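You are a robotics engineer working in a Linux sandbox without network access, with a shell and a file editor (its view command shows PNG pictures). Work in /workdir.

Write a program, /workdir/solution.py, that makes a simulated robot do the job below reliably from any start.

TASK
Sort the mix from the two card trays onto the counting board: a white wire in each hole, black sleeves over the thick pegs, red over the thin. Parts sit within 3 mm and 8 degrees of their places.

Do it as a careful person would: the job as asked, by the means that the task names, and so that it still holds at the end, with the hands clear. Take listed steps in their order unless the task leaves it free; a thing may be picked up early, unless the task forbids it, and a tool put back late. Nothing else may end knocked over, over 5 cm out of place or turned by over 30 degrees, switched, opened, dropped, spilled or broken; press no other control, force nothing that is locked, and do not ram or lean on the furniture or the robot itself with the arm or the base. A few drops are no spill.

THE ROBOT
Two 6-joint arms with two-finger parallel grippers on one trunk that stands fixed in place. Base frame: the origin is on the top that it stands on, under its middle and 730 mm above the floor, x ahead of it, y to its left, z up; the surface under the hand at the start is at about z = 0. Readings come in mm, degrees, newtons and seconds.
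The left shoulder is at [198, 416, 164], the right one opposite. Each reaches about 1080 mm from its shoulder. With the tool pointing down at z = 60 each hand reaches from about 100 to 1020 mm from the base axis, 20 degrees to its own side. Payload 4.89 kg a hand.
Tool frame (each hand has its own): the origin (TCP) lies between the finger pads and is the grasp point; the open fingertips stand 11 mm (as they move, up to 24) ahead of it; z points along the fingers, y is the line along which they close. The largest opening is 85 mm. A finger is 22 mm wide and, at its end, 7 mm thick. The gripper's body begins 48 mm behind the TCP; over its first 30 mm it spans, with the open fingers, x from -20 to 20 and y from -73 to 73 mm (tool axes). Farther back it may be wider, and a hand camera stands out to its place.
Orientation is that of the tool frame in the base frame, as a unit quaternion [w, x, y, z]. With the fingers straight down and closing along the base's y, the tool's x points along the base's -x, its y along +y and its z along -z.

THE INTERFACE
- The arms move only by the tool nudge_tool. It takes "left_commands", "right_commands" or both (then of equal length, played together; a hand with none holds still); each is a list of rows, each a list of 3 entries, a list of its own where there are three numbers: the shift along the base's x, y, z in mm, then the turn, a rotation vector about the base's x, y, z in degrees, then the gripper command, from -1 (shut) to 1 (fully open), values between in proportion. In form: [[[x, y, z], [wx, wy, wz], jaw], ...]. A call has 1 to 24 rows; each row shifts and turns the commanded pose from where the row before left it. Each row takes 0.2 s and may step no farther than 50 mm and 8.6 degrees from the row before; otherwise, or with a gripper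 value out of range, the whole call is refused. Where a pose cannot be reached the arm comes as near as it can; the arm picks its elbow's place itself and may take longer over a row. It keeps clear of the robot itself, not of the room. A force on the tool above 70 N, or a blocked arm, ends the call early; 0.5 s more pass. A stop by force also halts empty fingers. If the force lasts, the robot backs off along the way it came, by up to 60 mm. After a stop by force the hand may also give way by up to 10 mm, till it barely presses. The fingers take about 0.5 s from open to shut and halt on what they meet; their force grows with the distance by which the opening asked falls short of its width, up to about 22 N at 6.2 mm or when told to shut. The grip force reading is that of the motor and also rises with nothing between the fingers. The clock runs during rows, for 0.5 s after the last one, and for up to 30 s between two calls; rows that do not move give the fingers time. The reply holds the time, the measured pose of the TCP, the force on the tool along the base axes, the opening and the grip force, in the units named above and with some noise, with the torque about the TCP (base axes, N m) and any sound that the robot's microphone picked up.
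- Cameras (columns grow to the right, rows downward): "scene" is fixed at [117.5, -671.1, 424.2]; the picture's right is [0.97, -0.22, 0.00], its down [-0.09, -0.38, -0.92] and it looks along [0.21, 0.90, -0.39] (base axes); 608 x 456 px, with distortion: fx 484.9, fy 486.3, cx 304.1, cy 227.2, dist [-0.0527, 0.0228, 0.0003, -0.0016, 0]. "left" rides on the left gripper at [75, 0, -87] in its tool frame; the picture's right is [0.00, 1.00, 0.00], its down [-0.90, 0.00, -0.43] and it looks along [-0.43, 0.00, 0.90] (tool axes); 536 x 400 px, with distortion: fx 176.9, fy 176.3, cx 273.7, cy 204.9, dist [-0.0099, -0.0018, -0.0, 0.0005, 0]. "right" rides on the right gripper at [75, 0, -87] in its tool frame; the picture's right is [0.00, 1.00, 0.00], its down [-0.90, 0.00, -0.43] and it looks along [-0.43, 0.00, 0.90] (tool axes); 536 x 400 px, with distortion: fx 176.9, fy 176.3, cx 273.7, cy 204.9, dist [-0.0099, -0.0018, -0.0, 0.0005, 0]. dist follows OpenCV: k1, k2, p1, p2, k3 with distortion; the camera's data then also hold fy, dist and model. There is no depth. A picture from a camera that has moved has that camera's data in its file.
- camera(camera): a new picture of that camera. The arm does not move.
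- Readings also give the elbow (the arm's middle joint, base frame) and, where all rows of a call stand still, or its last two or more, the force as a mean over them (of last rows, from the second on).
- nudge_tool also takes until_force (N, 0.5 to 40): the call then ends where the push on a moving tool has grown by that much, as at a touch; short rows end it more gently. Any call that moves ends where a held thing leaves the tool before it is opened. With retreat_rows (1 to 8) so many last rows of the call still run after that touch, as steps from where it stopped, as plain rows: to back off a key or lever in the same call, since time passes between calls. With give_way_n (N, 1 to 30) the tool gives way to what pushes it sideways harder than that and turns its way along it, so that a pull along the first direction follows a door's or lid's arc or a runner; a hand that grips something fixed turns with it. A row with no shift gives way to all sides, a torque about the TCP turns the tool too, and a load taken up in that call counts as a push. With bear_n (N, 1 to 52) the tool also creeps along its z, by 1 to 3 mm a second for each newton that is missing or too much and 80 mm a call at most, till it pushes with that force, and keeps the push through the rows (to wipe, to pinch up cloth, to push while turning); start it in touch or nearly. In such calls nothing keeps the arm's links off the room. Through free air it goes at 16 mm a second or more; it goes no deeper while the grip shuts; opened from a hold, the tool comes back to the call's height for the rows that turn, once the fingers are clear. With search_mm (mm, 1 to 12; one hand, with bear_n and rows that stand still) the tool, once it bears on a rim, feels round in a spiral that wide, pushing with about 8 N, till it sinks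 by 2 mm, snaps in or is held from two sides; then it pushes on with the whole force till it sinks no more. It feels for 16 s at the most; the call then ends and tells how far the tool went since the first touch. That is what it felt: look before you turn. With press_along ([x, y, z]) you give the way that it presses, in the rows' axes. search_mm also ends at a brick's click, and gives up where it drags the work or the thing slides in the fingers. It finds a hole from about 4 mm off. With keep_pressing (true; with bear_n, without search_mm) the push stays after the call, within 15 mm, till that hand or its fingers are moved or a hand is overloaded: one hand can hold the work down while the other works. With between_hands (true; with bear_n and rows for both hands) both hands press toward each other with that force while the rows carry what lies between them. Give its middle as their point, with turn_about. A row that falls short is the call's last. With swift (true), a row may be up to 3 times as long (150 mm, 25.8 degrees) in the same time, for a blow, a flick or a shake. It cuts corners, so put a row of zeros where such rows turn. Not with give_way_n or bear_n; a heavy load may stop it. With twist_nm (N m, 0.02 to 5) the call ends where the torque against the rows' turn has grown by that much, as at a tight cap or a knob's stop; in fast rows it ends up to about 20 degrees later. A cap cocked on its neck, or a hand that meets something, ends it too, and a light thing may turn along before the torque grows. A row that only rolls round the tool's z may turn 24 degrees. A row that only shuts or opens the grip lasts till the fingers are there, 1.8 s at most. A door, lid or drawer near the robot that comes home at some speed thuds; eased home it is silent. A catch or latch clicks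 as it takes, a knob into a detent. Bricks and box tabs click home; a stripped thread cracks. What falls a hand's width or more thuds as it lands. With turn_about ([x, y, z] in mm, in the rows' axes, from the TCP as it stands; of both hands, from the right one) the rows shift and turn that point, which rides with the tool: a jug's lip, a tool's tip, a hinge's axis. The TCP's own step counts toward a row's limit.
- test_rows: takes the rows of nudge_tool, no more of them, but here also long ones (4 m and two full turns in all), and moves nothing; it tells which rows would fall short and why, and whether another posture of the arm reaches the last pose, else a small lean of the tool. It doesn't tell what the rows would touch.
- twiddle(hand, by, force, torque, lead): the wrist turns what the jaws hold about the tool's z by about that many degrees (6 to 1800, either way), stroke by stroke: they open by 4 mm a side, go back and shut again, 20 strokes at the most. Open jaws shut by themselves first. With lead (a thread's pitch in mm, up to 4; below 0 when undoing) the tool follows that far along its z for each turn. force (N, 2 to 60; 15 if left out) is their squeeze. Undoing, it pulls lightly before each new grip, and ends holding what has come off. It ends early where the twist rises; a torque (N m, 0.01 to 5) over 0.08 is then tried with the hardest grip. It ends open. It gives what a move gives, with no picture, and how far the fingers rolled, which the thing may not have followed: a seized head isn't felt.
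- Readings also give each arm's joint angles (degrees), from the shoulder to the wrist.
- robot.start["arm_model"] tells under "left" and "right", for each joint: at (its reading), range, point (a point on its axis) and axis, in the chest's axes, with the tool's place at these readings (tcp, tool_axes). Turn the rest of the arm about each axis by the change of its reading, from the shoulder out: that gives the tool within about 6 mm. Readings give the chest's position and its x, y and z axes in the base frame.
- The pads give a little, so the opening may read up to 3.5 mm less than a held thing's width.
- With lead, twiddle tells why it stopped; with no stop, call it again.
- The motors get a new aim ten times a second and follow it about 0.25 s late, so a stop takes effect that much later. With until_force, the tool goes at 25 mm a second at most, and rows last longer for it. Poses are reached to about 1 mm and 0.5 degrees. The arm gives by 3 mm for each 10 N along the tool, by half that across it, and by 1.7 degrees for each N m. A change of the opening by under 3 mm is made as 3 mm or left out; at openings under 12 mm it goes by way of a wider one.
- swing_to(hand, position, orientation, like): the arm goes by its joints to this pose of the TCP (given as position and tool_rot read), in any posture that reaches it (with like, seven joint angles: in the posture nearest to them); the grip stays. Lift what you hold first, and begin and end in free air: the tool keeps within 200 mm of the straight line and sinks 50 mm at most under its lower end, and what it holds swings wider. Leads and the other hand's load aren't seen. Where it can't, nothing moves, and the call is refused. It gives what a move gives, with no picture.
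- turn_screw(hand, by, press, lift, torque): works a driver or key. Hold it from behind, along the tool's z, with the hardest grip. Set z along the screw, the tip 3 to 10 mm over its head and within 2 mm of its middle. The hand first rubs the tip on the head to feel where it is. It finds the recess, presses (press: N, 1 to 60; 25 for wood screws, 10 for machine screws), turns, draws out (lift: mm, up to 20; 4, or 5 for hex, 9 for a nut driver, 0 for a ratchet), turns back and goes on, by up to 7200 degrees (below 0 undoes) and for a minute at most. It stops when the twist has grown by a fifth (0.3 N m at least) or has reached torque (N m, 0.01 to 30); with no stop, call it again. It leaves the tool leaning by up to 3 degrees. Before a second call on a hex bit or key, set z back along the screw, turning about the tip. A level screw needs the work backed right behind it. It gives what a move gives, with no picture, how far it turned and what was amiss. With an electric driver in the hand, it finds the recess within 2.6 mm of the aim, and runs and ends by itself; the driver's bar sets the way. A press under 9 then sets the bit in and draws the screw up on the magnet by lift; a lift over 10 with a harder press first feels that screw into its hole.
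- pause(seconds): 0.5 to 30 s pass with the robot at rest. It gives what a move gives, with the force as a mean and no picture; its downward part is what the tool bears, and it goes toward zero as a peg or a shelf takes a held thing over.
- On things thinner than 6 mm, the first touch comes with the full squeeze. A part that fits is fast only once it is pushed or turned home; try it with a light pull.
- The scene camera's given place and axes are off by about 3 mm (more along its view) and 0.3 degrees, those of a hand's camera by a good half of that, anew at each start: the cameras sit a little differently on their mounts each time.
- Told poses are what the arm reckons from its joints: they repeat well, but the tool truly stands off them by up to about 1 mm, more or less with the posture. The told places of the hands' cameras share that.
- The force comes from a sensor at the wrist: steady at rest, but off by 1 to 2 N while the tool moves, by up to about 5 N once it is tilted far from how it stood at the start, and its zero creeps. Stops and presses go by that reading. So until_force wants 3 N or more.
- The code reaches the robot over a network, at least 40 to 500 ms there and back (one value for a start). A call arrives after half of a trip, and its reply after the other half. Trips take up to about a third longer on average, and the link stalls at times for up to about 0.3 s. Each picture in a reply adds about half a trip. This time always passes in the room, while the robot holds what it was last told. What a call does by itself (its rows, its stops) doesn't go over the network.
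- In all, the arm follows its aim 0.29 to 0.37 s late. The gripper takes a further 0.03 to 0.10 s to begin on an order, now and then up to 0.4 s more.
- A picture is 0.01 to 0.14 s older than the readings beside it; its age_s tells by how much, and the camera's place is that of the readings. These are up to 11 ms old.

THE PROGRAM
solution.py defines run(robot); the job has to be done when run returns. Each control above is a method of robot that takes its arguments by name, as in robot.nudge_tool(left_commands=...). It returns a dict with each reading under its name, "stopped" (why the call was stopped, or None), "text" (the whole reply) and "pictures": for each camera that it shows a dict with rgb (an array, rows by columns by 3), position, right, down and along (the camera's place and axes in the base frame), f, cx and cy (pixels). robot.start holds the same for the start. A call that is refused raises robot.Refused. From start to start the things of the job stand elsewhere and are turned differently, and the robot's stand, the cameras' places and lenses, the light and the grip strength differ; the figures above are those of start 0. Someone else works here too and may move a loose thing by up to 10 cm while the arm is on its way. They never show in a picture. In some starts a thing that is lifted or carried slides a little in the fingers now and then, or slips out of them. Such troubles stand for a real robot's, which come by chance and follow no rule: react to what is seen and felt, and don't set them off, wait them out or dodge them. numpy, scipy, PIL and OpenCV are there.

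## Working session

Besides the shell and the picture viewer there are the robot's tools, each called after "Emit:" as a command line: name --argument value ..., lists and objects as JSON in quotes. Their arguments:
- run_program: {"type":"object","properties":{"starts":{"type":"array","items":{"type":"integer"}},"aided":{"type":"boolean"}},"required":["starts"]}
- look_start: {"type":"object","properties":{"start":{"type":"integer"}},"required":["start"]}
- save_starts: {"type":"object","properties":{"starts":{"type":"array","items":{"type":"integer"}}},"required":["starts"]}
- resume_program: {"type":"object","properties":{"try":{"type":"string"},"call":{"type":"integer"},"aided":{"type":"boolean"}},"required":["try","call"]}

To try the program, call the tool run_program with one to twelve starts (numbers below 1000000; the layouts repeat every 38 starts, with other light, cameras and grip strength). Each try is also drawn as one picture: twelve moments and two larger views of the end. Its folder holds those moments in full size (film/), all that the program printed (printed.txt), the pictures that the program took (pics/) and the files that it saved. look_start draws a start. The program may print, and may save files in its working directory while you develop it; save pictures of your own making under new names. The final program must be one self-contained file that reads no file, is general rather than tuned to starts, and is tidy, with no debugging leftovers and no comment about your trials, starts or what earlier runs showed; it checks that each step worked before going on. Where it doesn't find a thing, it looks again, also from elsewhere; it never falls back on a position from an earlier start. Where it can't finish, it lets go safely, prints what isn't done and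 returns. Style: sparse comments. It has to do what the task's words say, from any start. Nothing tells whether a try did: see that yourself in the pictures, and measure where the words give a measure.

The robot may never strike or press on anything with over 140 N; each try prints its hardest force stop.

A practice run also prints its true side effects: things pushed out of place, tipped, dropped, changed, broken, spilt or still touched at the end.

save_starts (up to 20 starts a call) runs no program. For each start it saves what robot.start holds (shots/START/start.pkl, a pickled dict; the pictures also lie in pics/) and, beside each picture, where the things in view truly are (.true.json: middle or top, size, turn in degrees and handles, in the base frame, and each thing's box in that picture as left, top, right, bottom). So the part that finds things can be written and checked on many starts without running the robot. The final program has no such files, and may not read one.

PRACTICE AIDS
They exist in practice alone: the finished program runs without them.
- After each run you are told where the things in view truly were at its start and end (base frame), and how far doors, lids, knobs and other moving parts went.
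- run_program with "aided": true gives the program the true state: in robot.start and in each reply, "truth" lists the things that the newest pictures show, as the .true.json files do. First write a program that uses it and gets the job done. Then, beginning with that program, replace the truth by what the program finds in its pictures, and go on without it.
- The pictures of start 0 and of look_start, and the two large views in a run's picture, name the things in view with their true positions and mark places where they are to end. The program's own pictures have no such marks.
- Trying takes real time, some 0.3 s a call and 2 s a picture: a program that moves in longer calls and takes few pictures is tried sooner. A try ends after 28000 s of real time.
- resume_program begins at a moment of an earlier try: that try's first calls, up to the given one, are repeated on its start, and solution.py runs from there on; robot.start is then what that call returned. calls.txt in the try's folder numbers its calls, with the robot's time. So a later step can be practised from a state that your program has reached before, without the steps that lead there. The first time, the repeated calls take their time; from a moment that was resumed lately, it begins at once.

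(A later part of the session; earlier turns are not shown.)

```bash
cd /workdir; wc -l src/*.py dev/*.py; cat src/a_geometry.py src/b_things.py
```

```text
   148 src/a_geometry.py
    43 src/b_things.py
   384 src/c_vision.py
   212 src/d_room.py
   102 src/e_hand.py
   300 src/f_job.py
   114 src/z_debug.py
  1189 dev/_all.py
    75 dev/basic.py
    72 dev/bundle.py
    22 dev/kin0.py
    18 dev/lib.py
    17 dev/m1.py
    21 dev/m2.py
    14 dev/m3.py
    11 dev/m4.py
    31 dev/selfc.py
     9 dev/show.py
    16 dev/t1.py
    13 dev/t2.py
    30 dev/t3.py
    13 dev/t4.py
    16 dev/t5.py
    18 dev/t6.py
    10 dev/t7.py
    20 dev/t8.py
    44 dev/t9.py
    30 dev/util.py
  2992 total
"""Sort wires and sleeves from two card trays onto the counting board."""
from dataclasses import dataclass

import cv2
import numpy as np
from scipy import ndimage
from scipy.optimize import least_squares
from scipy.spatial.transform import Rotation
from scipy.special import ndtr

X, Y, Z = np.eye(3)
SIDES = ("left", "right")


def turn(vector):
    return Rotation.from_rotvec(vector, degrees=True).as_matrix()


def turn_between(old, new):
    return Rotation.from_matrix(new @ np.swapaxes(old, -1, -2)).as_rotvec(degrees=True)


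def unit(v):
    return v / np.linalg.norm(v, axis=-1, keepdims=True)


def heading(azimuth):
    return turn(azimuth * Z)[:, 0]


def azimuth_of(v):
    return np.degrees(np.arctan2(v[1], v[0]))


def leaning(azimuth, lean):
    """Tool axes with the fingers leaning toward azimuth; lean > 0 puts the camera underneath."""
    return turn(azimuth * Z) @ turn(-lean * Y) @ np.diag([-1.0, 1.0, -1.0])


@dataclass
class Pose:
    p: np.ndarray
    R: np.ndarray

    def __call__(self, points):
        return np.asarray(points, float) @ self.R.T + self.p

    def local(self, points):
        return (np.asarray(points, float) - self.p) @ self.R

    def moved(self, shift):
        return Pose(self.p + shift, self.R)

    def __matmul__(self, other):
        return Pose(self(other.p), self.R @ other.R)

    def inverse(self):
        return Pose(-self.p @ self.R, self.R.T)

    def nudged(self, change):
        """Shifted by change[:3] and turned about its own origin by change[3:]."""
        return Pose(self.p + change[:3], turn(change[3:]) @ self.R)


def flat(x, y, yaw, z=0.0):
    return Pose(np.array([x, y, z], float), turn(yaw * Z))


# ---------------------------------------------------------------- arm model

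SHOULDER = np.array([60.0, -420.0, 164.0])
MIRROR = {"right": np.array([1.0, 1.0, 1.0]), "left": np.array([1.0, -1.0, 1.0])}
UPPER_ARM, FOREARM, WRIST_SIDE, WRIST_LINK, HAND = 425.0, 392.0, 134.0, 100.0, 242.0
JOINT_RANGE = np.radians([[-160, -50, 15, -55, 20, -168], [160, 100, 157.5, 235, 160, 168]])
PAD_CORNER = np.array([11.0, 0.0, 24.0])


def inverse(side, pose):
    """Joint angles (elbow up) of a tool pose, or None if it is out of reach."""
    m = MIRROR[side]
    x, z = pose.R[:, 0] * m, pose.R[:, 2] * m
    wrist = pose.p * m - HAND * z - SHOULDER
    radius = np.hypot(*wrist[:2])
    if radius <= WRIST_SIDE:
        return None
    pan = np.arctan2(wrist[1], wrist[0]) - np.arcsin(WRIST_SIDE / radius)
    out, across = np.array([[np.cos(pan), np.sin(pan), 0], [-np.sin(pan), np.cos(pan), 0]])
    pitch = np.arctan2(-z @ out, -z[2])
    link = out * np.cos(pitch) - Z * np.sin(pitch)
    a, b = (wrist - WRIST_LINK * link) @ np.array([out, Z]).T
    cosine = (a * a + b * b - UPPER_ARM**2 - FOREARM**2) / (2 * UPPER_ARM * FOREARM)
    if abs(cosine) >= 1:
        return None
    elbow = np.arccos(cosine)
    lift = np.arctan2(a, b) - np.arctan2(FOREARM * np.sin(elbow), UPPER_ARM + FOREARM * cosine)
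    roll = np.arctan2(-x @ np.cross(z, link), -x @ link)
    return np.array([pan, lift, elbow, lift + elbow - pitch, np.arccos(z @ across), roll])


def in_range(q):
    return q is not None and bool(np.all((q > JOINT_RANGE[0]) & (q < JOINT_RANGE[1])))


def forward(side, q):
    """For rows of joint angles: tool places, tool axes and the centres of the arm's spheres."""
    q = np.atleast_2d(q).T[..., None]
    out = np.cos(q[0]) * X + np.sin(q[0]) * Y
    across = np.cos(q[0]) * Y - np.sin(q[0]) * X
    pitch = q[1] + q[2] - q[3]
    shoulder = SHOULDER + 0 * out
    elbow = shoulder + UPPER_ARM * (np.sin(q[1]) * out + np.cos(q[1]) * Z)
    end = elbow + FOREARM * (np.sin(q[1] + q[2]) * out + np.cos(q[1] + q[2]) * Z)
    link = np.cos(pitch) * out - np.sin(pitch) * Z
    z = np.cos(q[4]) * across - np.sin(q[4]) * (np.cos(pitch) * Z + np.sin(pitch) * out)
    x = -np.cos(q[5]) * link - np.sin(q[5]) * np.cross(z, link)
    bend = end + WRIST_SIDE * across
    wrist = bend + WRIST_LINK * link
    tubes = [(shoulder - 140 * Z, shoulder + 20 * Z),
             (shoulder + 38 * across, shoulder + 158 * across),
             (shoulder + 138 * across, elbow + 138 * across),
             (elbow + 27 * across, elbow + 147 * across),
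             (elbow + 7 * across, end + 7 * across),
             (end - 13 * across, bend),
             (bend - 10 * link, wrist + 10 * link),
             (wrist - 20 * z, wrist + 110 * z)]
    m = MIRROR[side]
    centres = np.concatenate([np.linspace(a, b, n, axis=1) for (a, b), n in zip(tubes, TUBE_COUNTS)], 1)
    return (wrist + HAND * z) * m, np.stack([x * m, np.cross(z * m, x * m), z * m], -1), centres * m


TUBE_COUNTS = [5, 4, 12, 4, 14, 5, 5, 6]
TUBE_RADII = np.repeat([65.0, 60, 52, 56, 40, 41, 41, 41], TUBE_COUNTS)
TUBE = np.repeat(np.arange(8), TUBE_COUNTS)


def hand_spheres(width):
    """Spheres (x, y, z, radius) that cover the nearly shut gripper and its camera, in tool axes."""
    half = width / 2
    finger = [(x, half + y, z, 0.5) for y in (0.5, 6.5) for x, z in
              [(x, 23.5) for x in np.linspace(-10.5, 10.5, 8)]
              + [(x, z) for x in (-10.5, 10.5) for z in (20, 16, 11, 5, -2, -10)]]
    finger += [(x, half + 9, z, 4) for x in (-7, 0, 7) for z in (16, 10, 3, -5)]
    finger += [(x, half + y, -20, 9) for x in (-6, 6) for y in (9, 22)]
    finger += [(x, half + 10, z, 9) for x in (-11, 11) for z in (-36, -50, -65, -80)]
    finger += [(0, y, z, 14) for y, z in ((half + 28, -34), (half / 2 + 38, -47), (half / 2 + 48, -62), (40, -80))]
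    body = [(0, 0, -70, 22), (0, 0, -105, 40), (-42, -9, -95, 17), (-42, 9, -95, 17), (-42, 0, -110, 22),
            (82, 0, -98, 22), (60, 0, -112, 12), (45, 0, -122, 12)]
    return np.array(finger + [(x, -y, z, r) for x, y, z, r in finger] + body, float)


# ---------------------------------------------------------------- the things

BOARD_HALF, BOARD_TOP, STRIP_FRONT, STRIP_TOP = np.array([77.0, 135.0]), 14.0, 49.0, 34.0
LABELS = [(-66.0, -52.0), (-14.0, 0.0)]
TRAY_HALF, TRAY_FLOOR, TRAY_RIM = np.array([108.0, 117.5]), 4.0, 20.0
RAIL_OFFSET, RAIL_HALF, RAIL_TOP = 17.0, np.array([3.0, 100.0]), 12.0
CARD_WIDTH, CARD_DEPTH, CARD_HEIGHT, CARD_LEAN = 420.0, 193.0, 265.0, 28.0


@dataclass(frozen=True)
class Kind:
    name: str
    length: float
    radius: float
    row: float      # of its places, in board axes
    count: int
    mouth: float    # height of the hole's rim or the peg's tip
    squeeze: float  # opening to ask for when holding it
    holds: tuple    # distances from its upper end at which to take it

    @property
    def opening(self):
        return 2 * self.radius + 8.5


WIRE = Kind("white wire", 58, 1.2, row=63, count=6, mouth=STRIP_TOP, squeeze=0, holds=(23, 26, 20, 29, 16))
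BLACK = Kind("black sleeve", 29, 5.75, row=9, count=6, mouth=34.5, squeeze=9, holds=(8,))
RED = Kind("red sleeve", 23, 3.75, row=-41, count=4, mouth=30, squeeze=0, holds=(5,))
KINDS = (WIRE, BLACK, RED)


@dataclass(eq=False)
class Part:
    kind: Kind
    centre: np.ndarray
    axis: np.ndarray
    misses: int = 0

    @property
    def tip(self):
        return self.centre + self.axis * self.kind.length / 2
```

```bash
cd /workdir; cat src/d_room.py src/e_hand.py
```

```text
# ---------------------------------------------------------------- the room and ways through it

SAFE_HEIGHT = 290.0
MAP_LOW, MAP_HIGH, MAP_STEP = np.array([-100.0, -700.0]), np.array([1000.0, 1100.0]), 10.0
TRUNK = np.array([(0, 0, z, 55) for z in (0, 25, 50)]
                 + [(x, y, 96, 20) for x in np.linspace(-105, 65, 9) for y in (-20, 0, 20)]
                 + [(-5 - 0.22 * z, 0, 100 + z, 22) for z in range(0, 300, 25)], float)
WORK_GAP, TRAVEL_GAP = 1.0, 12.0


def box(frame, low, high):
    return Pose(frame(np.add(low, high) / 2), frame.R), np.subtract(high, low) / 2


def part_box(part):
    across = unit(np.cross(part.axis, X if abs(part.axis[2]) > 0.7 else Z))
    axes = np.stack([part.axis, across, np.cross(part.axis, across)], 1)
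    return Pose(part.centre, axes), np.array([part.kind.length / 2, part.kind.radius, part.kind.radius])


def box_distance(boxes, points):
    centres, axes, halves = (np.array(a) for a in zip(*[(f.p, f.R, half) for f, half in boxes]))
    local = (points @ np.hstack(axes)).reshape(points.shape[:-1] + (-1, 3)) - np.einsum("bi,bij->bj", centres, axes)
    excess = abs(local) - halves
    return (np.linalg.norm(excess.clip(0), axis=-1) + excess.max(-1).clip(None, 0)).min(-1)


def sphere_gap(centres, radii, others, other_radii):
    return (np.linalg.norm(centres[:, :, None] - others[..., None, :, :], axis=-1)
            - radii[:, None] - other_radii).min((1, 2))


def arm_spheres(side, q, width):
    """Centres (per row of q) and radii of the spheres of an arm, followed by those of its hand."""
    places, axes, centres = forward(side, q)
    hand = hand_spheres(width)
    centres = np.concatenate([centres, hand[:, :3] @ axes.transpose(0, 2, 1) + places[:, None]], 1)
    return centres, np.r_[TUBE_RADII, hand[:, 3]]


@dataclass(eq=False)
class Slot:
    kind: Kind
    y: float
    filled: bool = False
    misses: int = 0

    def at(self, height):
        return np.array([self.kind.row, self.y, height])


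class Room:
    """What is known of the bench."""

    def __init__(self):
        self.board, self.card, self.clutter = None, None, None
        self.trays, self.loose = [], []
        self.slots = [Slot(kind, 42.0 * (i - (kind.count - 1) / 2)) for kind in KINDS for i in range(kind.count)]

    def seated(self, slot):
        return Part(slot.kind, self.board(slot.at(BOARD_TOP + slot.kind.length / 2)), -Z)

    def tray_at(self, point, margin=0.0):
        return next((t for t in self.trays if np.all(abs(t.local(point)[:2]) < TRAY_HALF + margin)), None)

    def ground(self, point):
        x, y, _ = self.board.local(point)
        if abs(x) < BOARD_HALF[0] and abs(y) < BOARD_HALF[1]:
            return STRIP_TOP if x > STRIP_FRONT else BOARD_TOP
        return TRAY_FLOOR if self.tray_at(point) else 0.0

    def rest_height(self, part):
        """The height of a lying part's axis."""
        tray = self.tray_at(part.centre)
        if tray:
            ends = tray.local([part.tip, 2 * part.centre - part.tip])
            if ends[:, 0].min() < 3 - RAIL_OFFSET and ends[:, 0].max() > RAIL_OFFSET - 3:
                return RAIL_TOP + part.kind.radius
        return self.ground(part.centre) + part.kind.radius

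    def hides(self, sight):
        """Whether a line of sight passes the card or a part that stands on the board."""
        boxes = self.card_boxes() + [part_box(self.seated(slot)) for slot in self.slots if slot.filled]
        return bool(boxes) and box_distance(boxes, sight).min() < 2

    def card_boxes(self):
        if not self.card:
            return []
        foot, half = self.card
        face = foot @ Pose(0 * Z, turn(CARD_LEAN * Y))
        return [box(face, [-5, -half, 0], [40, half, CARD_HEIGHT / np.cos(np.radians(CARD_LEAN))]),
                box(foot, [90, -half, 0], [CARD_DEPTH, half, 0.75 * CARD_HEIGHT])]

    def boxes(self, skip=None):
        if self.clutter is None:
            return [box(flat(0, 0, 0), [150, -900, 0], [1200, 1200, SAFE_HEIGHT])]
        x, y = BOARD_HALF
        boxes = [box(self.board, [-x, -y, 0], [x, y, BOARD_TOP]),
                 box(self.board, [STRIP_FRONT, -y, 0], [x, y, STRIP_TOP])]
        for slot in self.slots:
            if slot.filled and slot is not skip:
                boxes.append(part_box(self.seated(slot)))
            elif slot.kind is not WIRE and slot is not skip:
                r = slot.kind.radius / 2 * (X + Y)
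                boxes.append(box(self.board, slot.at(0) - r, slot.at(slot.kind.mouth) + r))
        x, y = TRAY_HALF + 2
        for tray in self.trays:
            boxes.append(box(tray, [-x, -y, 0], [x, y, TRAY_FLOOR]))
            for s in (-1, 1):
                boxes += [(Pose(tray([s * (x - 3), 0, 0]), tray.R), [3, y, TRAY_RIM + 1]),
                          (Pose(tray([0, s * (y - 3), 0]), tray.R), [x, 3, TRAY_RIM + 1]),
                          (Pose(tray([s * RAIL_OFFSET, 0, 0]), tray.R), [*RAIL_HALF, RAIL_TOP])]
        return boxes + self.card_boxes() + [part_box(part) for part in self.loose if part is not skip]

    def map_clutter(self, views):
        """Take all that isn't bare bench or a known thing for something tall."""
        grid = level_grid(MAP_LOW, MAP_HIGH, 0, MAP_STEP)
        self.clutter = np.full(grid.shape[:2], 1e3)
        unknown = never_bare(views, grid) & (box_distance(self.boxes(), grid) > 35)
        unknown = ndimage.binary_opening(unknown, np.ones((4, 4)))
        if unknown.any():
            self.clutter = (ndimage.distance_transform_edt(~unknown) - 1) * MAP_STEP

    def distance(self, points, skip=None):
        gap = np.minimum(box_distance(self.boxes(skip), points), points[..., 2])
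        if self.clutter is not None:
            cells = np.moveaxis((points[..., :2] - MAP_LOW) / MAP_STEP, -1, 0)
            beside = ndimage.map_coordinates(self.clutter, cells, order=1, mode="nearest")
            gap = np.minimum(gap, np.maximum(beside, points[..., 2] - SAFE_HEIGHT))
        return gap

    def clearance(self, hand, q, width, skip=None, load=None):
        """For each row of joint angles: the least gap to the room, and to spare from the robot itself."""
        centres, radii = arm_spheres(hand.side, q, width)
        tube = np.r_[TUBE, np.full(len(radii) - len(TUBE), 8)]
        padded = radii + np.where(radii > 30, 10, np.where(radii > 10, 3, 0))
        moving = tube > 1
        gap = (self.distance(centres[:, moving], skip) - padded[moving]).min(1)
        if load is not None:
            places, axes, _ = forward(hand.side, q)
            points = load.centre + np.outer(np.linspace(-0.5, 0.5, 7), load.axis * load.kind.length)
            points = points @ axes.transpose(0, 2, 1) + places[:, None]
            gap = np.minimum(gap, self.distance(points, skip).min(1) - load.kind.radius)
        coarse = radii > 3
        far, grip = coarse & (tube > 5), coarse & (tube == 8)
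        body = np.r_[TRUNK, hand.other.spheres()]
        own = [sphere_gap(centres[:, far], radii[far], centres[:, tube < 3], radii[tube < 3]) - 36,
               sphere_gap(centres[:, grip], radii[grip], centres[:, tube == 4], radii[tube == 4]) - 30,
               sphere_gap(centres[:, coarse], radii[coarse], body[:, :3], body[:, 3]) - 30]
        return gap, np.min(own, axis=0)

    def gap_along(self, hand, poses, width, skip=None):
        """The least gap over these tool poses (negative if one is out of reach), and the room to spare."""
        q = [inverse(hand.side, pose) for pose in poses]
        if not all(map(in_range, q)):
            return -1e3, 0.0
        gap, spare = self.clearance(hand, np.array(q), width, skip)
        return (gap.min() if spare.min() > 0 else -1e3), spare.min()

    def route(self, hand, start, goal, width, load=None):
        """Joint angles of a clear way between two tool poses, or None."""
        first, last = inverse(hand.side, start), inverse(hand.side, goal)
        if first is None or not in_range(last):
            return None
        gap, spare = self.clearance(hand, np.array([first, last]), width, load=load)
        if gap[1] < 0 or spare[1] < -1:
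            return None
        for vias in detours(hand, start, goal):
            if all(map(in_range, vias)):
                path = joint_path(hand.side, [first, *vias, last])
                travelled = np.r_[0, np.cumsum(np.linalg.norm(np.diff(forward(hand.side, path)[0], axis=0), axis=1))]
                needed = np.minimum(gap[0] + 0.15 * travelled, gap[1] + 0.15 * (travelled[-1] - travelled)) - 1
                gaps, spares = self.clearance(hand, path, width, load=load)
                if np.all(gaps > np.minimum(needed, TRAVEL_GAP)) and spares.min() > min(spare.min(), 0) - 3:
                    return path
        return None


def detours(hand, start, goal):
    """Lists of via points to try, the plainest first."""
    def over(pose, height):
        return inverse(hand.side, pose.moved(height * Z))

    def aside(pose, height):
        return over(pose.moved(80 * unit((pose.p - SHOULDER * MIRROR[hand.side]) * [1, 1, 0])), height)

    yield []
    for height in (30, 70, 130, 200):
        yield [over(start, height), over(goal, height)]
    first, last = over(start, 50), over(goal, 50)
    if first is not None and last is not None:
        rng = np.random.default_rng(0)
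        for i in range(40):
            middle = (first + last) / 2 + rng.normal(size=6) * (0.1 + 0.01 * i) * [0.6, 0.5, 0.6, 1, 1, 2]
            yield [first, middle, last]
    home = inverse(hand.side, hand.home)
    for height in (60, 150):
        yield [over(start, height), home, over(goal, height)]
        yield [over(start, 40), aside(start, height), home, aside(goal, height), over(goal, 40)]


def joint_path(side, corners):
    """Joint angles through the corners, in steps that one row can take."""
    path = [corners[0]]
    for a, b in zip(corners, corners[1:]):
        places, axes, _ = forward(side, np.linspace(a, b, 21))
        shift = np.linalg.norm(np.diff(places, axis=0), axis=1).max()
        angle = np.linalg.norm(turn_between(axes[:-1], axes[1:]), axis=1).max()
        path += list(np.linspace(a, b, 2 + int(20 * max(shift / 36, angle / 8)))[1:])


# ---------------------------------------------------------------- moving a hand

class Setback(Exception):
    """A step didn't work; the job looks again and goes on."""


class Hand:
    def __init__(self, robot, reading, room, side):
        self.robot, self.reading, self.room, self.side = robot, reading, room, side
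        self.other = None
        self.home = Pose(np.array([345.0, 540.0 if side == "left" else -130.0, 400.0]), leaning(0, 0))
        self.asked = 85.0
        self.load = None
        self.balance = 1.0
        picture = robot.start["pictures"][side]
        axes = Rotation.from_matrix(np.array([picture[k] for k in ("right", "down", "along")]).T).as_matrix()
        self.mount = self.pose.inverse() @ Pose(np.array(picture["position"], float), axes)

    @property
    def pose(self):
        rotation = Rotation.from_quat(np.roll(self.reading[self.side + "_tool_rot"], -1))
        return Pose(np.array(self.reading[self.side + "_position"], float), rotation.as_matrix())

    @property
    def width(self):
        return self.reading[self.side + "_gripper_width"]

    def spheres(self):
        joints = np.radians(np.delete(self.reading[self.side + "_joint angles"], 2))
        q = inverse(self.side, self.pose)
        centres, radii = arm_spheres(self.side, joints if q is None else q, self.width)
        return np.c_[centres[0], radii][radii > 3]

    def rows(self, poses, rest=0):
        jaw = float(np.clip(self.asked / 42.5 - 1, -1, 1))
        steps = [[(b.p - a.p).tolist(), turn_between(a.R, b.R).tolist(), jaw]
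                 for a, b in zip([self.pose, *poses], poses)]
        return steps + [[[0, 0, 0], [0, 0, 0], jaw]] * rest

    def play(self, poses, rest=0, guard=None):
        """Go through the poses. With a guard (N), stop at a touch and tell whether there was one."""
        rows = self.rows(poses, rest)
        options = {"until_force": guard} if guard else {}
        for i in range(0, len(rows), 24):
            self.reading.update(self.robot.nudge_tool(**{self.side + "_commands": rows[i:i + 24]}, **options))
            stopped = self.reading["stopped"]
            if stopped and guard and "force" in stopped:
                return True
            if stopped:
                raise Setback(f"{self.side} hand {stopped}")
        if poses and (np.linalg.norm(self.pose.p - poses[-1].p) > 5
                      or np.linalg.norm(turn_between(self.pose.R, poses[-1].R)) > 3):
            raise Setback(f"the {self.side} hand fell short")
        return False

    def grip(self, width):
        self.asked = width
        self.play([], rest=3)

    def shift(self, way, step=25, **options):
        return self.play(line(self.pose, self.pose.moved(way), step), **options)

    def reaches(self, poses):
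        answer = self.robot.test_rows(**{self.side + "_commands": self.rows(poses)})
        return "fall short" not in answer["text"]

    def travel(self, goal, rest=2):
        path = self.room.route(self, self.pose, goal, max(self.width, self.asked), self.load)
        if path is None:
            raise Setback(f"no clear way for the {self.side} hand")
        places, axes, _ = forward(self.side, path[1:])
        self.play([Pose(p, R) for p, R in zip(places[:-1], axes[:-1])] + [goal], rest)

    def snap(self):
        picture = self.robot.camera(camera=self.side)["pictures"][self.side]
        body = np.r_[TRUNK, self.other.spheres(), self.spheres()[:len(TUBE)][TUBE < 5]]
        return picture, self.pose, self.width, body

    def develop(self, picture, pose, width, body):
        view = View(picture, pose @ self.mount, width, self.balance)
        view.hide(body)
        return view

    def look(self):
        return self.develop(*self.snap())

    def adjust_camera(self, snaps):
        """Find the camera's true place and its colour cast from pictures taken with open fingers."""
        mount, share = calibrate([View(picture, self.mount, width) for picture, _, width, _ in snaps], snaps[0][2])
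        if share > 0.6:
            self.mount = mount
        self.balance = self.balance * white_balance([self.develop(*snap) for snap in snaps])
        return share > 0.6


def line(start, end, step):
    """Poses from start (left out) to end."""
    rotation = turn_between(start.R, end.R)
    count = int(max(np.linalg.norm(end.p - start.p) / step, np.linalg.norm(rotation) / 6) + 0.999) or 1
    return [start.nudged(np.r_[end.p - start.p, rotation] * (i + 1) / count) for i in range(count)]
```

```bash
cd /workdir; cat src/f_job.py src/z_debug.py; cat dev/t9.py dev/lib.py dev/build.sh
```

```text
# ---------------------------------------------------------------- the job

STATIONS = {"left": (360, 450, 540), "right": (230, 140, 50, -40, -130)}
HOVER, FLOOR_GAP, ABOVE_MOUTH = 32.0, 0.7, 14.0


@dataclass
class Grasp:
    hand: Hand
    part: Part
    sign: int
    lean: float
    hold: float


class Job:
    def __init__(self, robot):
        self.room = Room()
        reading = dict(robot.start)
        self.hands = [Hand(robot, reading, self.room, side) for side in SIDES]
        self.hands[0].other, self.hands[1].other = self.hands[::-1]

    # -- looking

    def survey(self):
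        room, views, pairs = self.room, [], []
        for hand in self.hands:
            hand.shift(max(0.0, 400 - hand.pose.p[2]) * Z, step=45)
        for hand in self.hands:
            snaps = []
            for y in STATIONS[hand.side]:
                hand.travel(hand.home.moved((y - hand.home.p[1]) * Y))
                snaps.append(hand.snap())
            if not hand.adjust_camera(snaps):
                raise Setback("the fingertips weren't found in the pictures")
            own = [hand.develop(*snap) for snap in snaps]
            views += own
            pairs += zip(own, own[1:])
        guess = match_tints(views, board_tints, np.arange(-100, 100, 4), 1)[0]
        room.board, share = fit_board(views, guess, [6, 6, 0.01, 0.01, 0.01, 3], (4, 2.5, 1.5))
        if share < 0.3:
            raise Setback("the board wasn't found")
        room.trays = [fit_tray(views, t)[0] for t in match_tints(views, tray_tints, np.arange(-90, 90, 4), 2)]
        room.card = find_card(np.vstack([tall_points(*pair) for pair in pairs]), azimuth_of(room.board.R[:, 0]))
        room.map_clutter(views)
        for hand in self.hands:
            hand.grip(WIRE.opening)

    def nearer_hand(self, point):
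        return min(self.hands, key=lambda hand: np.linalg.norm(point - SHOULDER * MIRROR[hand.side]))

    def make_way(self, hand):
        other = hand.other
        if np.linalg.norm(other.pose.p - other.home.p) > 20:
            other.travel(other.home, rest=0)

    def look_down(self, point, heights=(260, 310, 220)):
        """A picture of this point from straight above."""
        near = self.nearer_hand(point)
        for hand in (near, near.other):
            self.make_way(hand)
            for height in heights:
                for azimuth in (0, 40, -40, 80, -80, 130, -130):
                    pose = Pose(point * [1, 1, 0] + height * Z + 55 * heading(azimuth), leaning(azimuth, 0))
                    if self.room.gap_along(hand, [pose], 20)[0] > TRAVEL_GAP:
                        hand.travel(pose)
                        return hand.look()
        return None

    def scan(self, point):
        """Look at the bench round a point and note the trays and loose parts there."""
        room = self.room
        view = self.look_down(point)
        if view is None:
            return
        for guess in match_tints([view], tray_tints, np.arange(-90, 90, 4), 2):
            tray, share = fit_tray([view], guess)
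            nearest = int(np.argmin([np.linalg.norm(t.p - tray.p) for t in room.trays]))
            if share > 0.4 and np.linalg.norm(room.trays[nearest].p - tray.p) < 160:
                room.trays[nearest] = tray
        low, high = point[:2] - 170, point[:2] + 170
        found = [part for kind in KINDS for part in self.parts_in(view, kind, low, high)]
        room.loose = found + [
            old for old in room.loose
            if not (np.all(abs(old.centre - point)[:2] < 160) and view.sees(old.centre[None])[0])
            and all(np.linalg.norm(old.centre - new.centre) > 10 for new in found)]

    def parts_in(self, view, kind, low, high):
        room, parts = self.room, []
        usual = (RAIL_TOP if kind is WIRE else TRAY_FLOOR) + kind.radius
        for _, centre, axis in spot_parts(view, kind, low, high, usual):
            r, _, b = view.look(centre[None])[0][0]
            if kind is BLACK and b < 0.75 * r:
                continue
            part = Part(kind, centre, axis)
            height = room.rest_height(part)
            part.centre = view.pose.p + (centre - view.pose.p) * (height - view.pose.p[2]) / (usual - view.pose.p[2])
            sight = np.linspace(part.centre, view.pose.p, 60)
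            if room.hides(sight):
                continue
            part, _, explained = fit_lying(view, part, (1.2, 0.8))
            if explained > 0.55 and all(np.linalg.norm(part.centre - p.centre) > 8 for p in parts):
                parts.append(part)
        return parts

    # -- planning

    def grasp_pose(self, grasp):
        part, kind = grasp.part, grasp.part.kind
        axis = part.axis * grasp.sign
        corner = part.centre + axis * (grasp.hold - kind.length / 2)
        corner[2] = max(self.room.ground(part.centre) + FLOOR_GAP, part.centre[2] - kind.radius - 2.6)
        R = leaning(azimuth_of(axis), grasp.lean)
        return Pose(corner - R @ PAD_CORNER, R)

    def grasp_gap(self, grasp):
        pose = self.grasp_pose(grasp)
        lowest = max(0.0, self.room.ground(grasp.part.centre) + 4 - pose(PAD_CORNER)[2])
        poses = [pose.moved(z * Z) for z in (lowest, 9, 18, HOVER)]
        return self.room.gap_along(grasp.hand, poses, grasp.part.kind.opening, skip=grasp.part)

    def grasps(self, part):
        """Ways to take a part, the best first."""
        rated = []
        for hand in self.hands:
            for sign in (1, -1):
                for lean in (30, 23, 36, 16):
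                    for rank, hold in enumerate(part.kind.holds):
                        grasp = Grasp(hand, part, sign, lean, hold)
                        gap, spare = self.grasp_gap(grasp)
                        if gap > 0:
                            q = inverse(hand.side, self.grasp_pose(grasp))
                            cost = (0.2 * abs(lean - 30) + 0.4 * rank + 2 * max(0, 3.5 - gap) + 0.1 * max(0, 15 - spare)
                                    + 8 * max(0, q[2] - 2.6) + 4 * (hand is not self.nearer_hand(part.centre))
                                    + 0.5 * abs(q - inverse(hand.side, hand.home))[:5].max() + 3 * max(0, abs(q[5]) - 2.6))
                            rated.append((cost, grasp))
                        if gap > 3.5 or gap < -100:
                            break
        return [grasp for _, grasp in sorted(rated, key=lambda pair: pair[0])]

    def place_pose(self, board, slot, load, azimuth, height):
        """The tool pose that holds the load upright with its lower end this high over the slot."""
        lean = np.degrees(np.arctan2(load.axis[2], -load.axis[0]))
        R = leaning(azimuth_of(board.R[:, 0]) + azimuth + 180, lean - 90)
        return Pose(board(slot.at(height)) - R @ load.tip, R)

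    def release_height(self, slot, load):
        """How low the load's end can go before it or the fingertips are down."""
        kind = slot.kind
        pads = np.array([[-11, 0, 24], [-11, 0, -13], [11, 0, 24]])
        overhang = ((pads - load.tip) @ load.axis).max()
        return max(BOARD_TOP + 3, (STRIP_TOP if kind is WIRE else BOARD_TOP) + 2.5 + overhang)

    def retreat(self, pose):
        back = -unit(pose.R[:, 2] * [1, 1, 0])
        return [pose.moved(a * back + b * Z) for a, b in ((6, 4), (18, 12), (33, 21), (48, 30))]

    def placing(self, hand, load):
        """The slot for a load and the direction from which the hand comes to it, or None."""
        room = self.room
        slots = [slot for slot in room.slots if slot.kind is load.kind and not slot.filled]
        for slot in sorted(slots, key=lambda s: (s.misses, -s.y if hand.side == "left" else s.y)):
            rated = []
            for azimuth in range(-105, 106, 15):
                top, low = load.kind.mouth + ABOVE_MOUTH + 15, self.release_height(slot, load)
                poses = [self.place_pose(room.board, slot, load, azimuth, h) for h in np.linspace(top, low + 2, 3)]
                gap, spare = room.gap_along(hand, poses + self.retreat(poses[-1]), load.kind.opening, skip=slot)
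                if gap > WORK_GAP:
                    q = inverse(hand.side, poses[-1])
                    cost = (abs(azimuth) / 30 + max(0, 3.5 - gap) + 0.1 * max(0, 15 - spare)
                            + 8 * max(0, q[2] - 2.6) + 3 * max(0, abs(q[5]) - 2.6))
                    rated.append((cost, azimuth))
            if rated:
                return slot, min(rated)[1]
        return None

    def load_of(self, grasp, pose):
        """The part in tool axes once the fingers have shut on it at this pose."""
        centre, axis = pose.local(grasp.part.centre), grasp.sign * grasp.part.axis @ pose.R
        return Part(grasp.part.kind, centre * [1, 0, 1], unit(axis * [1, 0, 1]))

    def choose(self, kind):
        room = self.room
        parts = [part for part in room.loose if part.kind is kind]
        busy = max(self.hands, key=lambda hand: np.linalg.norm(hand.pose.p - hand.home.p))
        for part in sorted(parts, key=lambda p: (p.misses, self.nearer_hand(p.centre) is not busy)):
            self.make_way(self.nearer_hand(part.centre))
            for grasp in self.grasps(part)[:8]:
                if self.placing(grasp.hand, self.load_of(grasp, self.grasp_pose(grasp))):
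                    return grasp
        return None

    # -- picking and placing

    def pick(self, grasp):
        room, hand, part, kind = self.room, grasp.hand, grasp.part, grasp.part.kind
        self.make_way(hand)
        hand.asked = kind.opening
        hand.travel(self.grasp_pose(grasp).moved(HOVER * Z))
        seen, _, explained = fit_lying(hand.look(), part)
        if explained < 0.5 or np.linalg.norm(seen.centre - part.centre) > 7:
            raise Setback(f"the {kind.name} isn't where it was")
        part.centre, part.axis = seen.centre, seen.axis
        pose = self.grasp_pose(grasp)
        if self.grasp_gap(grasp)[0] < -1 or not hand.reaches(line(hand.pose, pose, 8)):
            raise Setback(f"no room to take the {kind.name}")
        hand.play([pose.moved((HOVER - 6) * Z)])
        floor = room.ground(part.centre)
        if hand.play(line(hand.pose, pose.moved(3 * Z), 4), guard=4):
            raise Setback("the fingers met something")
        error = 0.0
        if pose(PAD_CORNER)[2] < floor + 1:
            if not hand.play(line(hand.pose, pose.moved(-4 * Z), 0.6), guard=3):
                raise Setback("the fingers felt no floor")
            error = hand.pose(PAD_CORNER)[2] - floor
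            if abs(error) > 2.5:
                raise Setback("the fingers met something")
            hand.shift(FLOOR_GAP * Z)
        elif hand.play(line(hand.pose, pose, 1), guard=4):
            raise Setback("the fingers met something")
        hand.grip(kind.squeeze)
        load = self.load_of(grasp, hand.pose.moved(-error * Z))
        if not self.holds(hand, kind):
            raise Setback(f"the fingers missed the {kind.name}")
        hand.load = load
        room.loose.remove(part)
        hand.play([hand.pose.moved(z * Z) for z in (2, 6, 14, 24, HOVER + 8)], rest=2)
        return hand.look()

    def holds(self, hand, kind):
        return max(kind.squeeze + 0.3, 2 * kind.radius - 2.5, 1.4) < hand.width < 2 * kind.radius + 1.2

    def place(self, hand, first_view):
        room, load, kind = self.room, hand.load, hand.load.kind
        placing = self.placing(hand, load)
        if placing is None:
            raise Setback(f"no way to a place for the {kind.name}")
        slot, azimuth = placing
        hand.travel(self.place_pose(room.board, slot, load, azimuth, kind.mouth + ABOVE_MOUTH + 15), rest=0)
        hand.play(line(hand.pose, self.place_pose(room.board, slot, load, azimuth, kind.mouth + ABOVE_MOUTH), 5), 2)
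        view = hand.look()
        board, share = fit_board([view], room.board, [2, 2, 2, 0.3, 0.3, 0.3], (4, 2, 1.5))
        if share < 0.4:
            raise Setback("the board isn't where it was")

        def at(height):
            return self.place_pose(board, slot, load, azimuth, height)

        for height in (7, 4.5, 3, 2.5, 2):
            hand.play([at(kind.mouth + height)], rest=1)
            miss = (hand.pose(load.tip) - board(slot.at(0)))[:2]
            if height <= 3 and np.linalg.norm(miss) < 0.35:
                break
        low = self.release_height(slot, load)
        touched = hand.play(line(hand.pose, at(kind.mouth - 3), 0.6), guard=4)
        if not touched:
            touched = hand.play(line(hand.pose, at(low), 1.2), guard=4)
        depth = kind.mouth - board.local(hand.pose(load.tip))[2]
        if touched and depth < 4:
            raise Setback(f"the {kind.name} didn't go in")
        hand.grip(kind.opening)
        hand.load = None
        hand.play(self.retreat(hand.pose), rest=2)
        hand.look()
        slot.filled = True

    def recover(self, hand):
        hand.shift(25 * Z)
        if hand.load is not None:
            raise RuntimeError("recover with load")
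        self.scan(hand.pose.p)

    def work(self):
        room = self.room
        self.survey()
        for tray in list(room.trays):
            self.scan(tray.p)
        for kind in KINDS:
            for _ in range(12):
                if all(slot.filled for slot in room.slots if slot.kind is kind):
                    break
                grasp = self.choose(kind)
                if grasp is None:
                    print("no grasp", kind.name)
                    break
                try:
                    self.place(grasp.hand, self.pick(grasp))
                except Setback as setback:
                    print(setback)
                    grasp.part.misses += 1
                    self.recover(grasp.hand)


def run(robot):
    job = Job(robot)
    job.work()
    for hand in job.hands:
        hand.travel(hand.home)


# ======== debug hooks (not in the final program)
import pickle as _pk, sys as _sys, time as _time, traceback as _tb
np.set_printoptions(precision=2, suppress=True, linewidth=220)
_LOG = []
_run = run


class _Spy:
    def __init__(s, robot):
        s.r = robot; s.start = robot.start; s.Refused = robot.Refused; s.truth = None
        _LOG.append(('start', None, robot.start, None))

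    def __getattr__(s, name):
        def call(**kw):
            out = getattr(s.r, name)(**kw)
            f = _sys._getframe(1); st = []
            while f is not None:
                if isinstance(f.f_locals.get('self'), Job): st.append((f.f_code.co_name, f.f_lineno))
                f = f.f_back
            _LOG.append((name, kw, out, st))
            if out.get('truth') is not None: s.truth = out['truth']
            return out
        return call


def _note(*a):
    print(f'[{len(_LOG) - 1} {_JOB[0].hands[0].reading["t"]:.0f}s]', *a)


_JOB = []
_VIEWS = []
_init = Job.__init__
def _init2(self, robot):
    _init(self, robot); _JOB[:] = [self]
Job.__init__ = _init2
_look = Hand.look
def _look2(self):
    v = _look(self); f = _sys._getframe(1)
    keep = {k: x for k, x in f.f_locals.items() if k in ('azimuth', 'lean')}
    for k in ('slot', 'part', 'load'):
        x = f.f_locals.get(k)
        if isinstance(x, Part): keep[k] = (x.kind.name, x.centre.copy(), x.axis.copy())
        if isinstance(x, Slot): keep[k] = (x.kind.name, x.y)
    b = self.room.board
    _VIEWS.append(dict(call=len(_LOG) - 1, side=self.side, fn=f.f_code.co_name, line=f.f_lineno, tool=(self.pose.p, self.pose.R), mount=(self.mount.p, self.mount.R),
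                       balance=self.balance, width=self.width, board=(b.p, b.R), held=self.load is not None, **keep))
    return v
Hand.look = _look2


def _truth(near):
    T = _JOB[0].hands[0].robot.truth
    if not T: return None
    t = min(T, key=lambda t: np.linalg.norm(np.array(t['centre']) - near))
    return np.array(t['centre'], float), t['tilt']


def _traced(name, report):
    fn = getattr(Job, name); code = fn.__code__
    def wrapped(self, *a, **k):
        box = {}
        def prof(frame, event, arg):
            if event == 'call' and frame.f_code is code and 'f' not in box: box['f'] = frame; _sys.setprofile(None)
        _sys.setprofile(prof)
        try: return fn(self, *a, **k)
        finally:
            _sys.setprofile(None)
            try: report(dict(box['f'].f_locals))
            except Exception as e: _note(name, 'report failed', repr(e))
    setattr(Job, name, wrapped)


def _r(l, *keys):
    return ' '.join(f'{k}={np.round(l[k], 2) if not isinstance(l[k], (bool, str, type(None))) else l[k]}' for k in keys if k in l)


def _pick(l):
    g = l['grasp']; h = g.hand; o = ''
    if h.load is not None and _truth(h.pose.p):
        c, tilt = _truth(h.pose(h.load.centre)); o = f'truth-est(tool) {h.pose.local(c) - h.load.centre} tilt {tilt}'
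    _note('PICK', h.side[0], g.part.kind.name[:5], g.part.centre.round(), f'az {azimuth_of(g.part.axis * g.sign):.0f} lean {g.lean} hold {g.hold} w {h.width}', _r(l, 'explained', 'error'), o)


def _place(l):
    o = ''
    if 'slot' in l:
        s = l['slot']; c = l['self'].room.seated(s).centre; o = f'y {s.y} '
        if 'board' in l: o += f"board {l['board'](s.at(30)) - l['self'].room.board(s.at(30))} "
        if _truth(c): o += f'truth {_truth(c)[0]} tilt {_truth(c)[1]}'
    _note('  PLACE', _r(l, 'azimuth', 'share', 'height', 'miss', 'touched', 'depth'), o)


def _scan(l):
    room = l['self'].room
    _note('SCAN', l['point'].round(), [sum(p.kind is k for p in room.loose) for k in KINDS], [(t.p[:2].round().tolist(), round(azimuth_of(t.R[:, 0]))) for t in room.trays])


def _survey(l):
    room = l['self'].room
    _note('SURVEY', room.board.p, round(azimuth_of(room.board.R[:, 0]), 1), _r(l, 'share'), room.card and (room.card[0].p, round(azimuth_of(room.card[0].R[:, 0])), room.card[1]), [h.mount.p for h in l['self'].hands])


for _n, _f in (('pick', _pick), ('place', _place), ('scan', _scan), ('survey', _survey)): _traced(_n, _f)


def run(robot):
    t0 = _time.time()
    try: _run(_Spy(robot))
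    except Exception: print(_tb.format_exc())
    finally:
        print('real', round(_time.time() - t0), 'cpu', round(_time.process_time()))
        _pk.dump((_LOG, _VIEWS), open('log.pkl', 'wb'))
from lib import *
# offline reach check over all layouts
ref={'left':[(WIRE,288,544,23),(WIRE,296,480,177),(WIRE,311,416,17),(BLACK,374,426,85),(BLACK,352,556,120),(BLACK,227,503,68),(RED,239,426,133),(RED,365,493,60)],
'right':[(WIRE,311,-95,152),(WIRE,284,-220,8),(WIRE,300,-160,171),(BLACK,372,-130,43),(BLACK,220,-211,69),(BLACK,233,-144,102),(RED,248,-78,60),(RED,356,-207,128)]}
tr0={'left':flat(298.5,479,9.7),'right':flat(300.4,-156,-11.8)}
yaw0={'left':-150,'right':7}
class Fake:
    def __init__(s,st): s.start=st
def build(s):
    st,T=load(s);job=Job(Fake(st));room=job.room
    room.board=flat(334.5,160,-45) if s%38 in (6,35) else flat(374.5,200,0);room.clutter=np.full((5,5),1e3)
    for side in SIDES:
        best=None
        ts=[t for t in T if t['name'][:5] in('black','red p','white') and (t['centre'][1]>200)==(side=='left')]
        sl=[t for t in ts if t['name'][0]!='w']
        if not sl: continue
        dy=sl[0]['yaw']-yaw0[side];R=turn(dy*Z)
        for k,x,y,a in ref[side]:
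            if k.name[:3]!=sl[0]['name'][:3]: continue
            M=Pose(np.array([*sl[0]['centre'][:2],0])-R@[x,y,0],R)
            e=sum(min(np.linalg.norm(M([r[1],r[2],0])[:2]-t['centre'][:2]) for r in ref[side] if r[0].name[:3]==t['name'][:3]) for t in ts)
            if best is None or e<best[0]: best=(e,M)
        M=best[1];room.trays.append(M@tr0[side])
        for k,x,y,a in ref[side]: room.loose.append(Part(k,M([x,y,(12 if k is WIRE else 4)+k.radius]),M.R@heading(a)))
    for h in job.hands: put(h,h.home)
    return job
def put(h,p):
    h.reading[h.side+'_position']=p.p;h.reading[h.side+'_tool_rot']=np.roll(Rotation.from_matrix(p.R).as_quat(),1);h.reading[h.side+'_gripper_width']=12
if __name__=='__main__':
  for s in eval(sys.argv[1]):
    job=build(s);room=job.room;o=[];t0=time.time()
    for kind in KINDS:
        for part in [p for p in room.loose if p.kind is kind]:
            G=job.grasps(part);tag=f'{kind.name[0]}{part.centre[:2].round().astype(int).tolist()}'
            if not G: o.append(tag+'NONE');continue
            g=G[0];pose=job.grasp_pose(g);ld=job.load_of(g,pose);pl=job.placing(g.hand,ld)
            if pl is None: o.append(tag+'NOPLACE');continue
            room.loose.remove(part)
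            a=pose.moved(40*Z);b=job.place_pose(room.board,pl[0],ld,pl[1],kind.mouth+29)
            r=room.route(g.hand,a,b,12,ld);r2=room.route(g.hand,b,pose.moved(32*Z),kind.opening);pl[0].filled=True
            if r is None or r2 is None: o.append(tag+'NOROUTE')
            elif g.lean!=30 or g.hand is not job.nearer_hand(part.centre): o.append(tag+f'{g.hand.side[0]}{g.lean}')
            if s in(0,6): o.append(f'({pl[1]},{len(r) if r is not None else 0})')
    print(s,len(room.trays),' '.join(o),round(time.time()-t0),flush=True)
import sys,pickle,time,glob
src=''.join(open(f).read() for f in sorted(glob.glob('/workdir/src/[a-y]_*.py')))
exec(compile(src,'/workdir/dev/_all.py','exec'));open('/workdir/dev/_all.py','w').write(src)
from util import save,grid as montage,load
np.set_printoptions(precision=2,suppress=True,linewidth=200)
def tool(d,h): return Pose(np.array(d[h+'_position'],float),Rotation.from_quat(np.roll(d[h+'_tool_rot'],-1)).as_matrix())
NOM=Pose(np.array([75,0,-87.2]),np.array([[0,1,0],[-.9026,0,-.4305],[-.4305,0,.9026]]).T)
STARTS=(0,1,2,3,4,5,6,7,8,9,10,35)
def dataset(s):
    L=pickle.load(open(f'/workdir/runs/009_start{s}/log.pkl','rb'));V=[None]*len(L)
    for h in SIDES:
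        I=[i for i,d in enumerate(L) if d['cam']==h]
        m,share=calibrate([View(L[i]['pictures'][h],NOM,85) for i in I],85.3)
        assert share>.85,share
        g=white_balance([View(L[i]['pictures'][h],tool(L[i],h)@m,85) for i in I[:2]])
        for i in I: V[i]=View(L[i]['pictures'][h],tool(L[i],h)@m,85,g)
    T={tuple(t['centre']):t for d in L for t in d['truth']}
    return V,list(T.values())
#!/bin/sh
# build.sh [final]
cd /workdir
if [ "$1" = final ]; then cat src/[a-y]_*.py > solution.py; else cat src/[a-z]_*.py > solution.py; fi
python -m py_compile solution.py && wc -l solution.py
```

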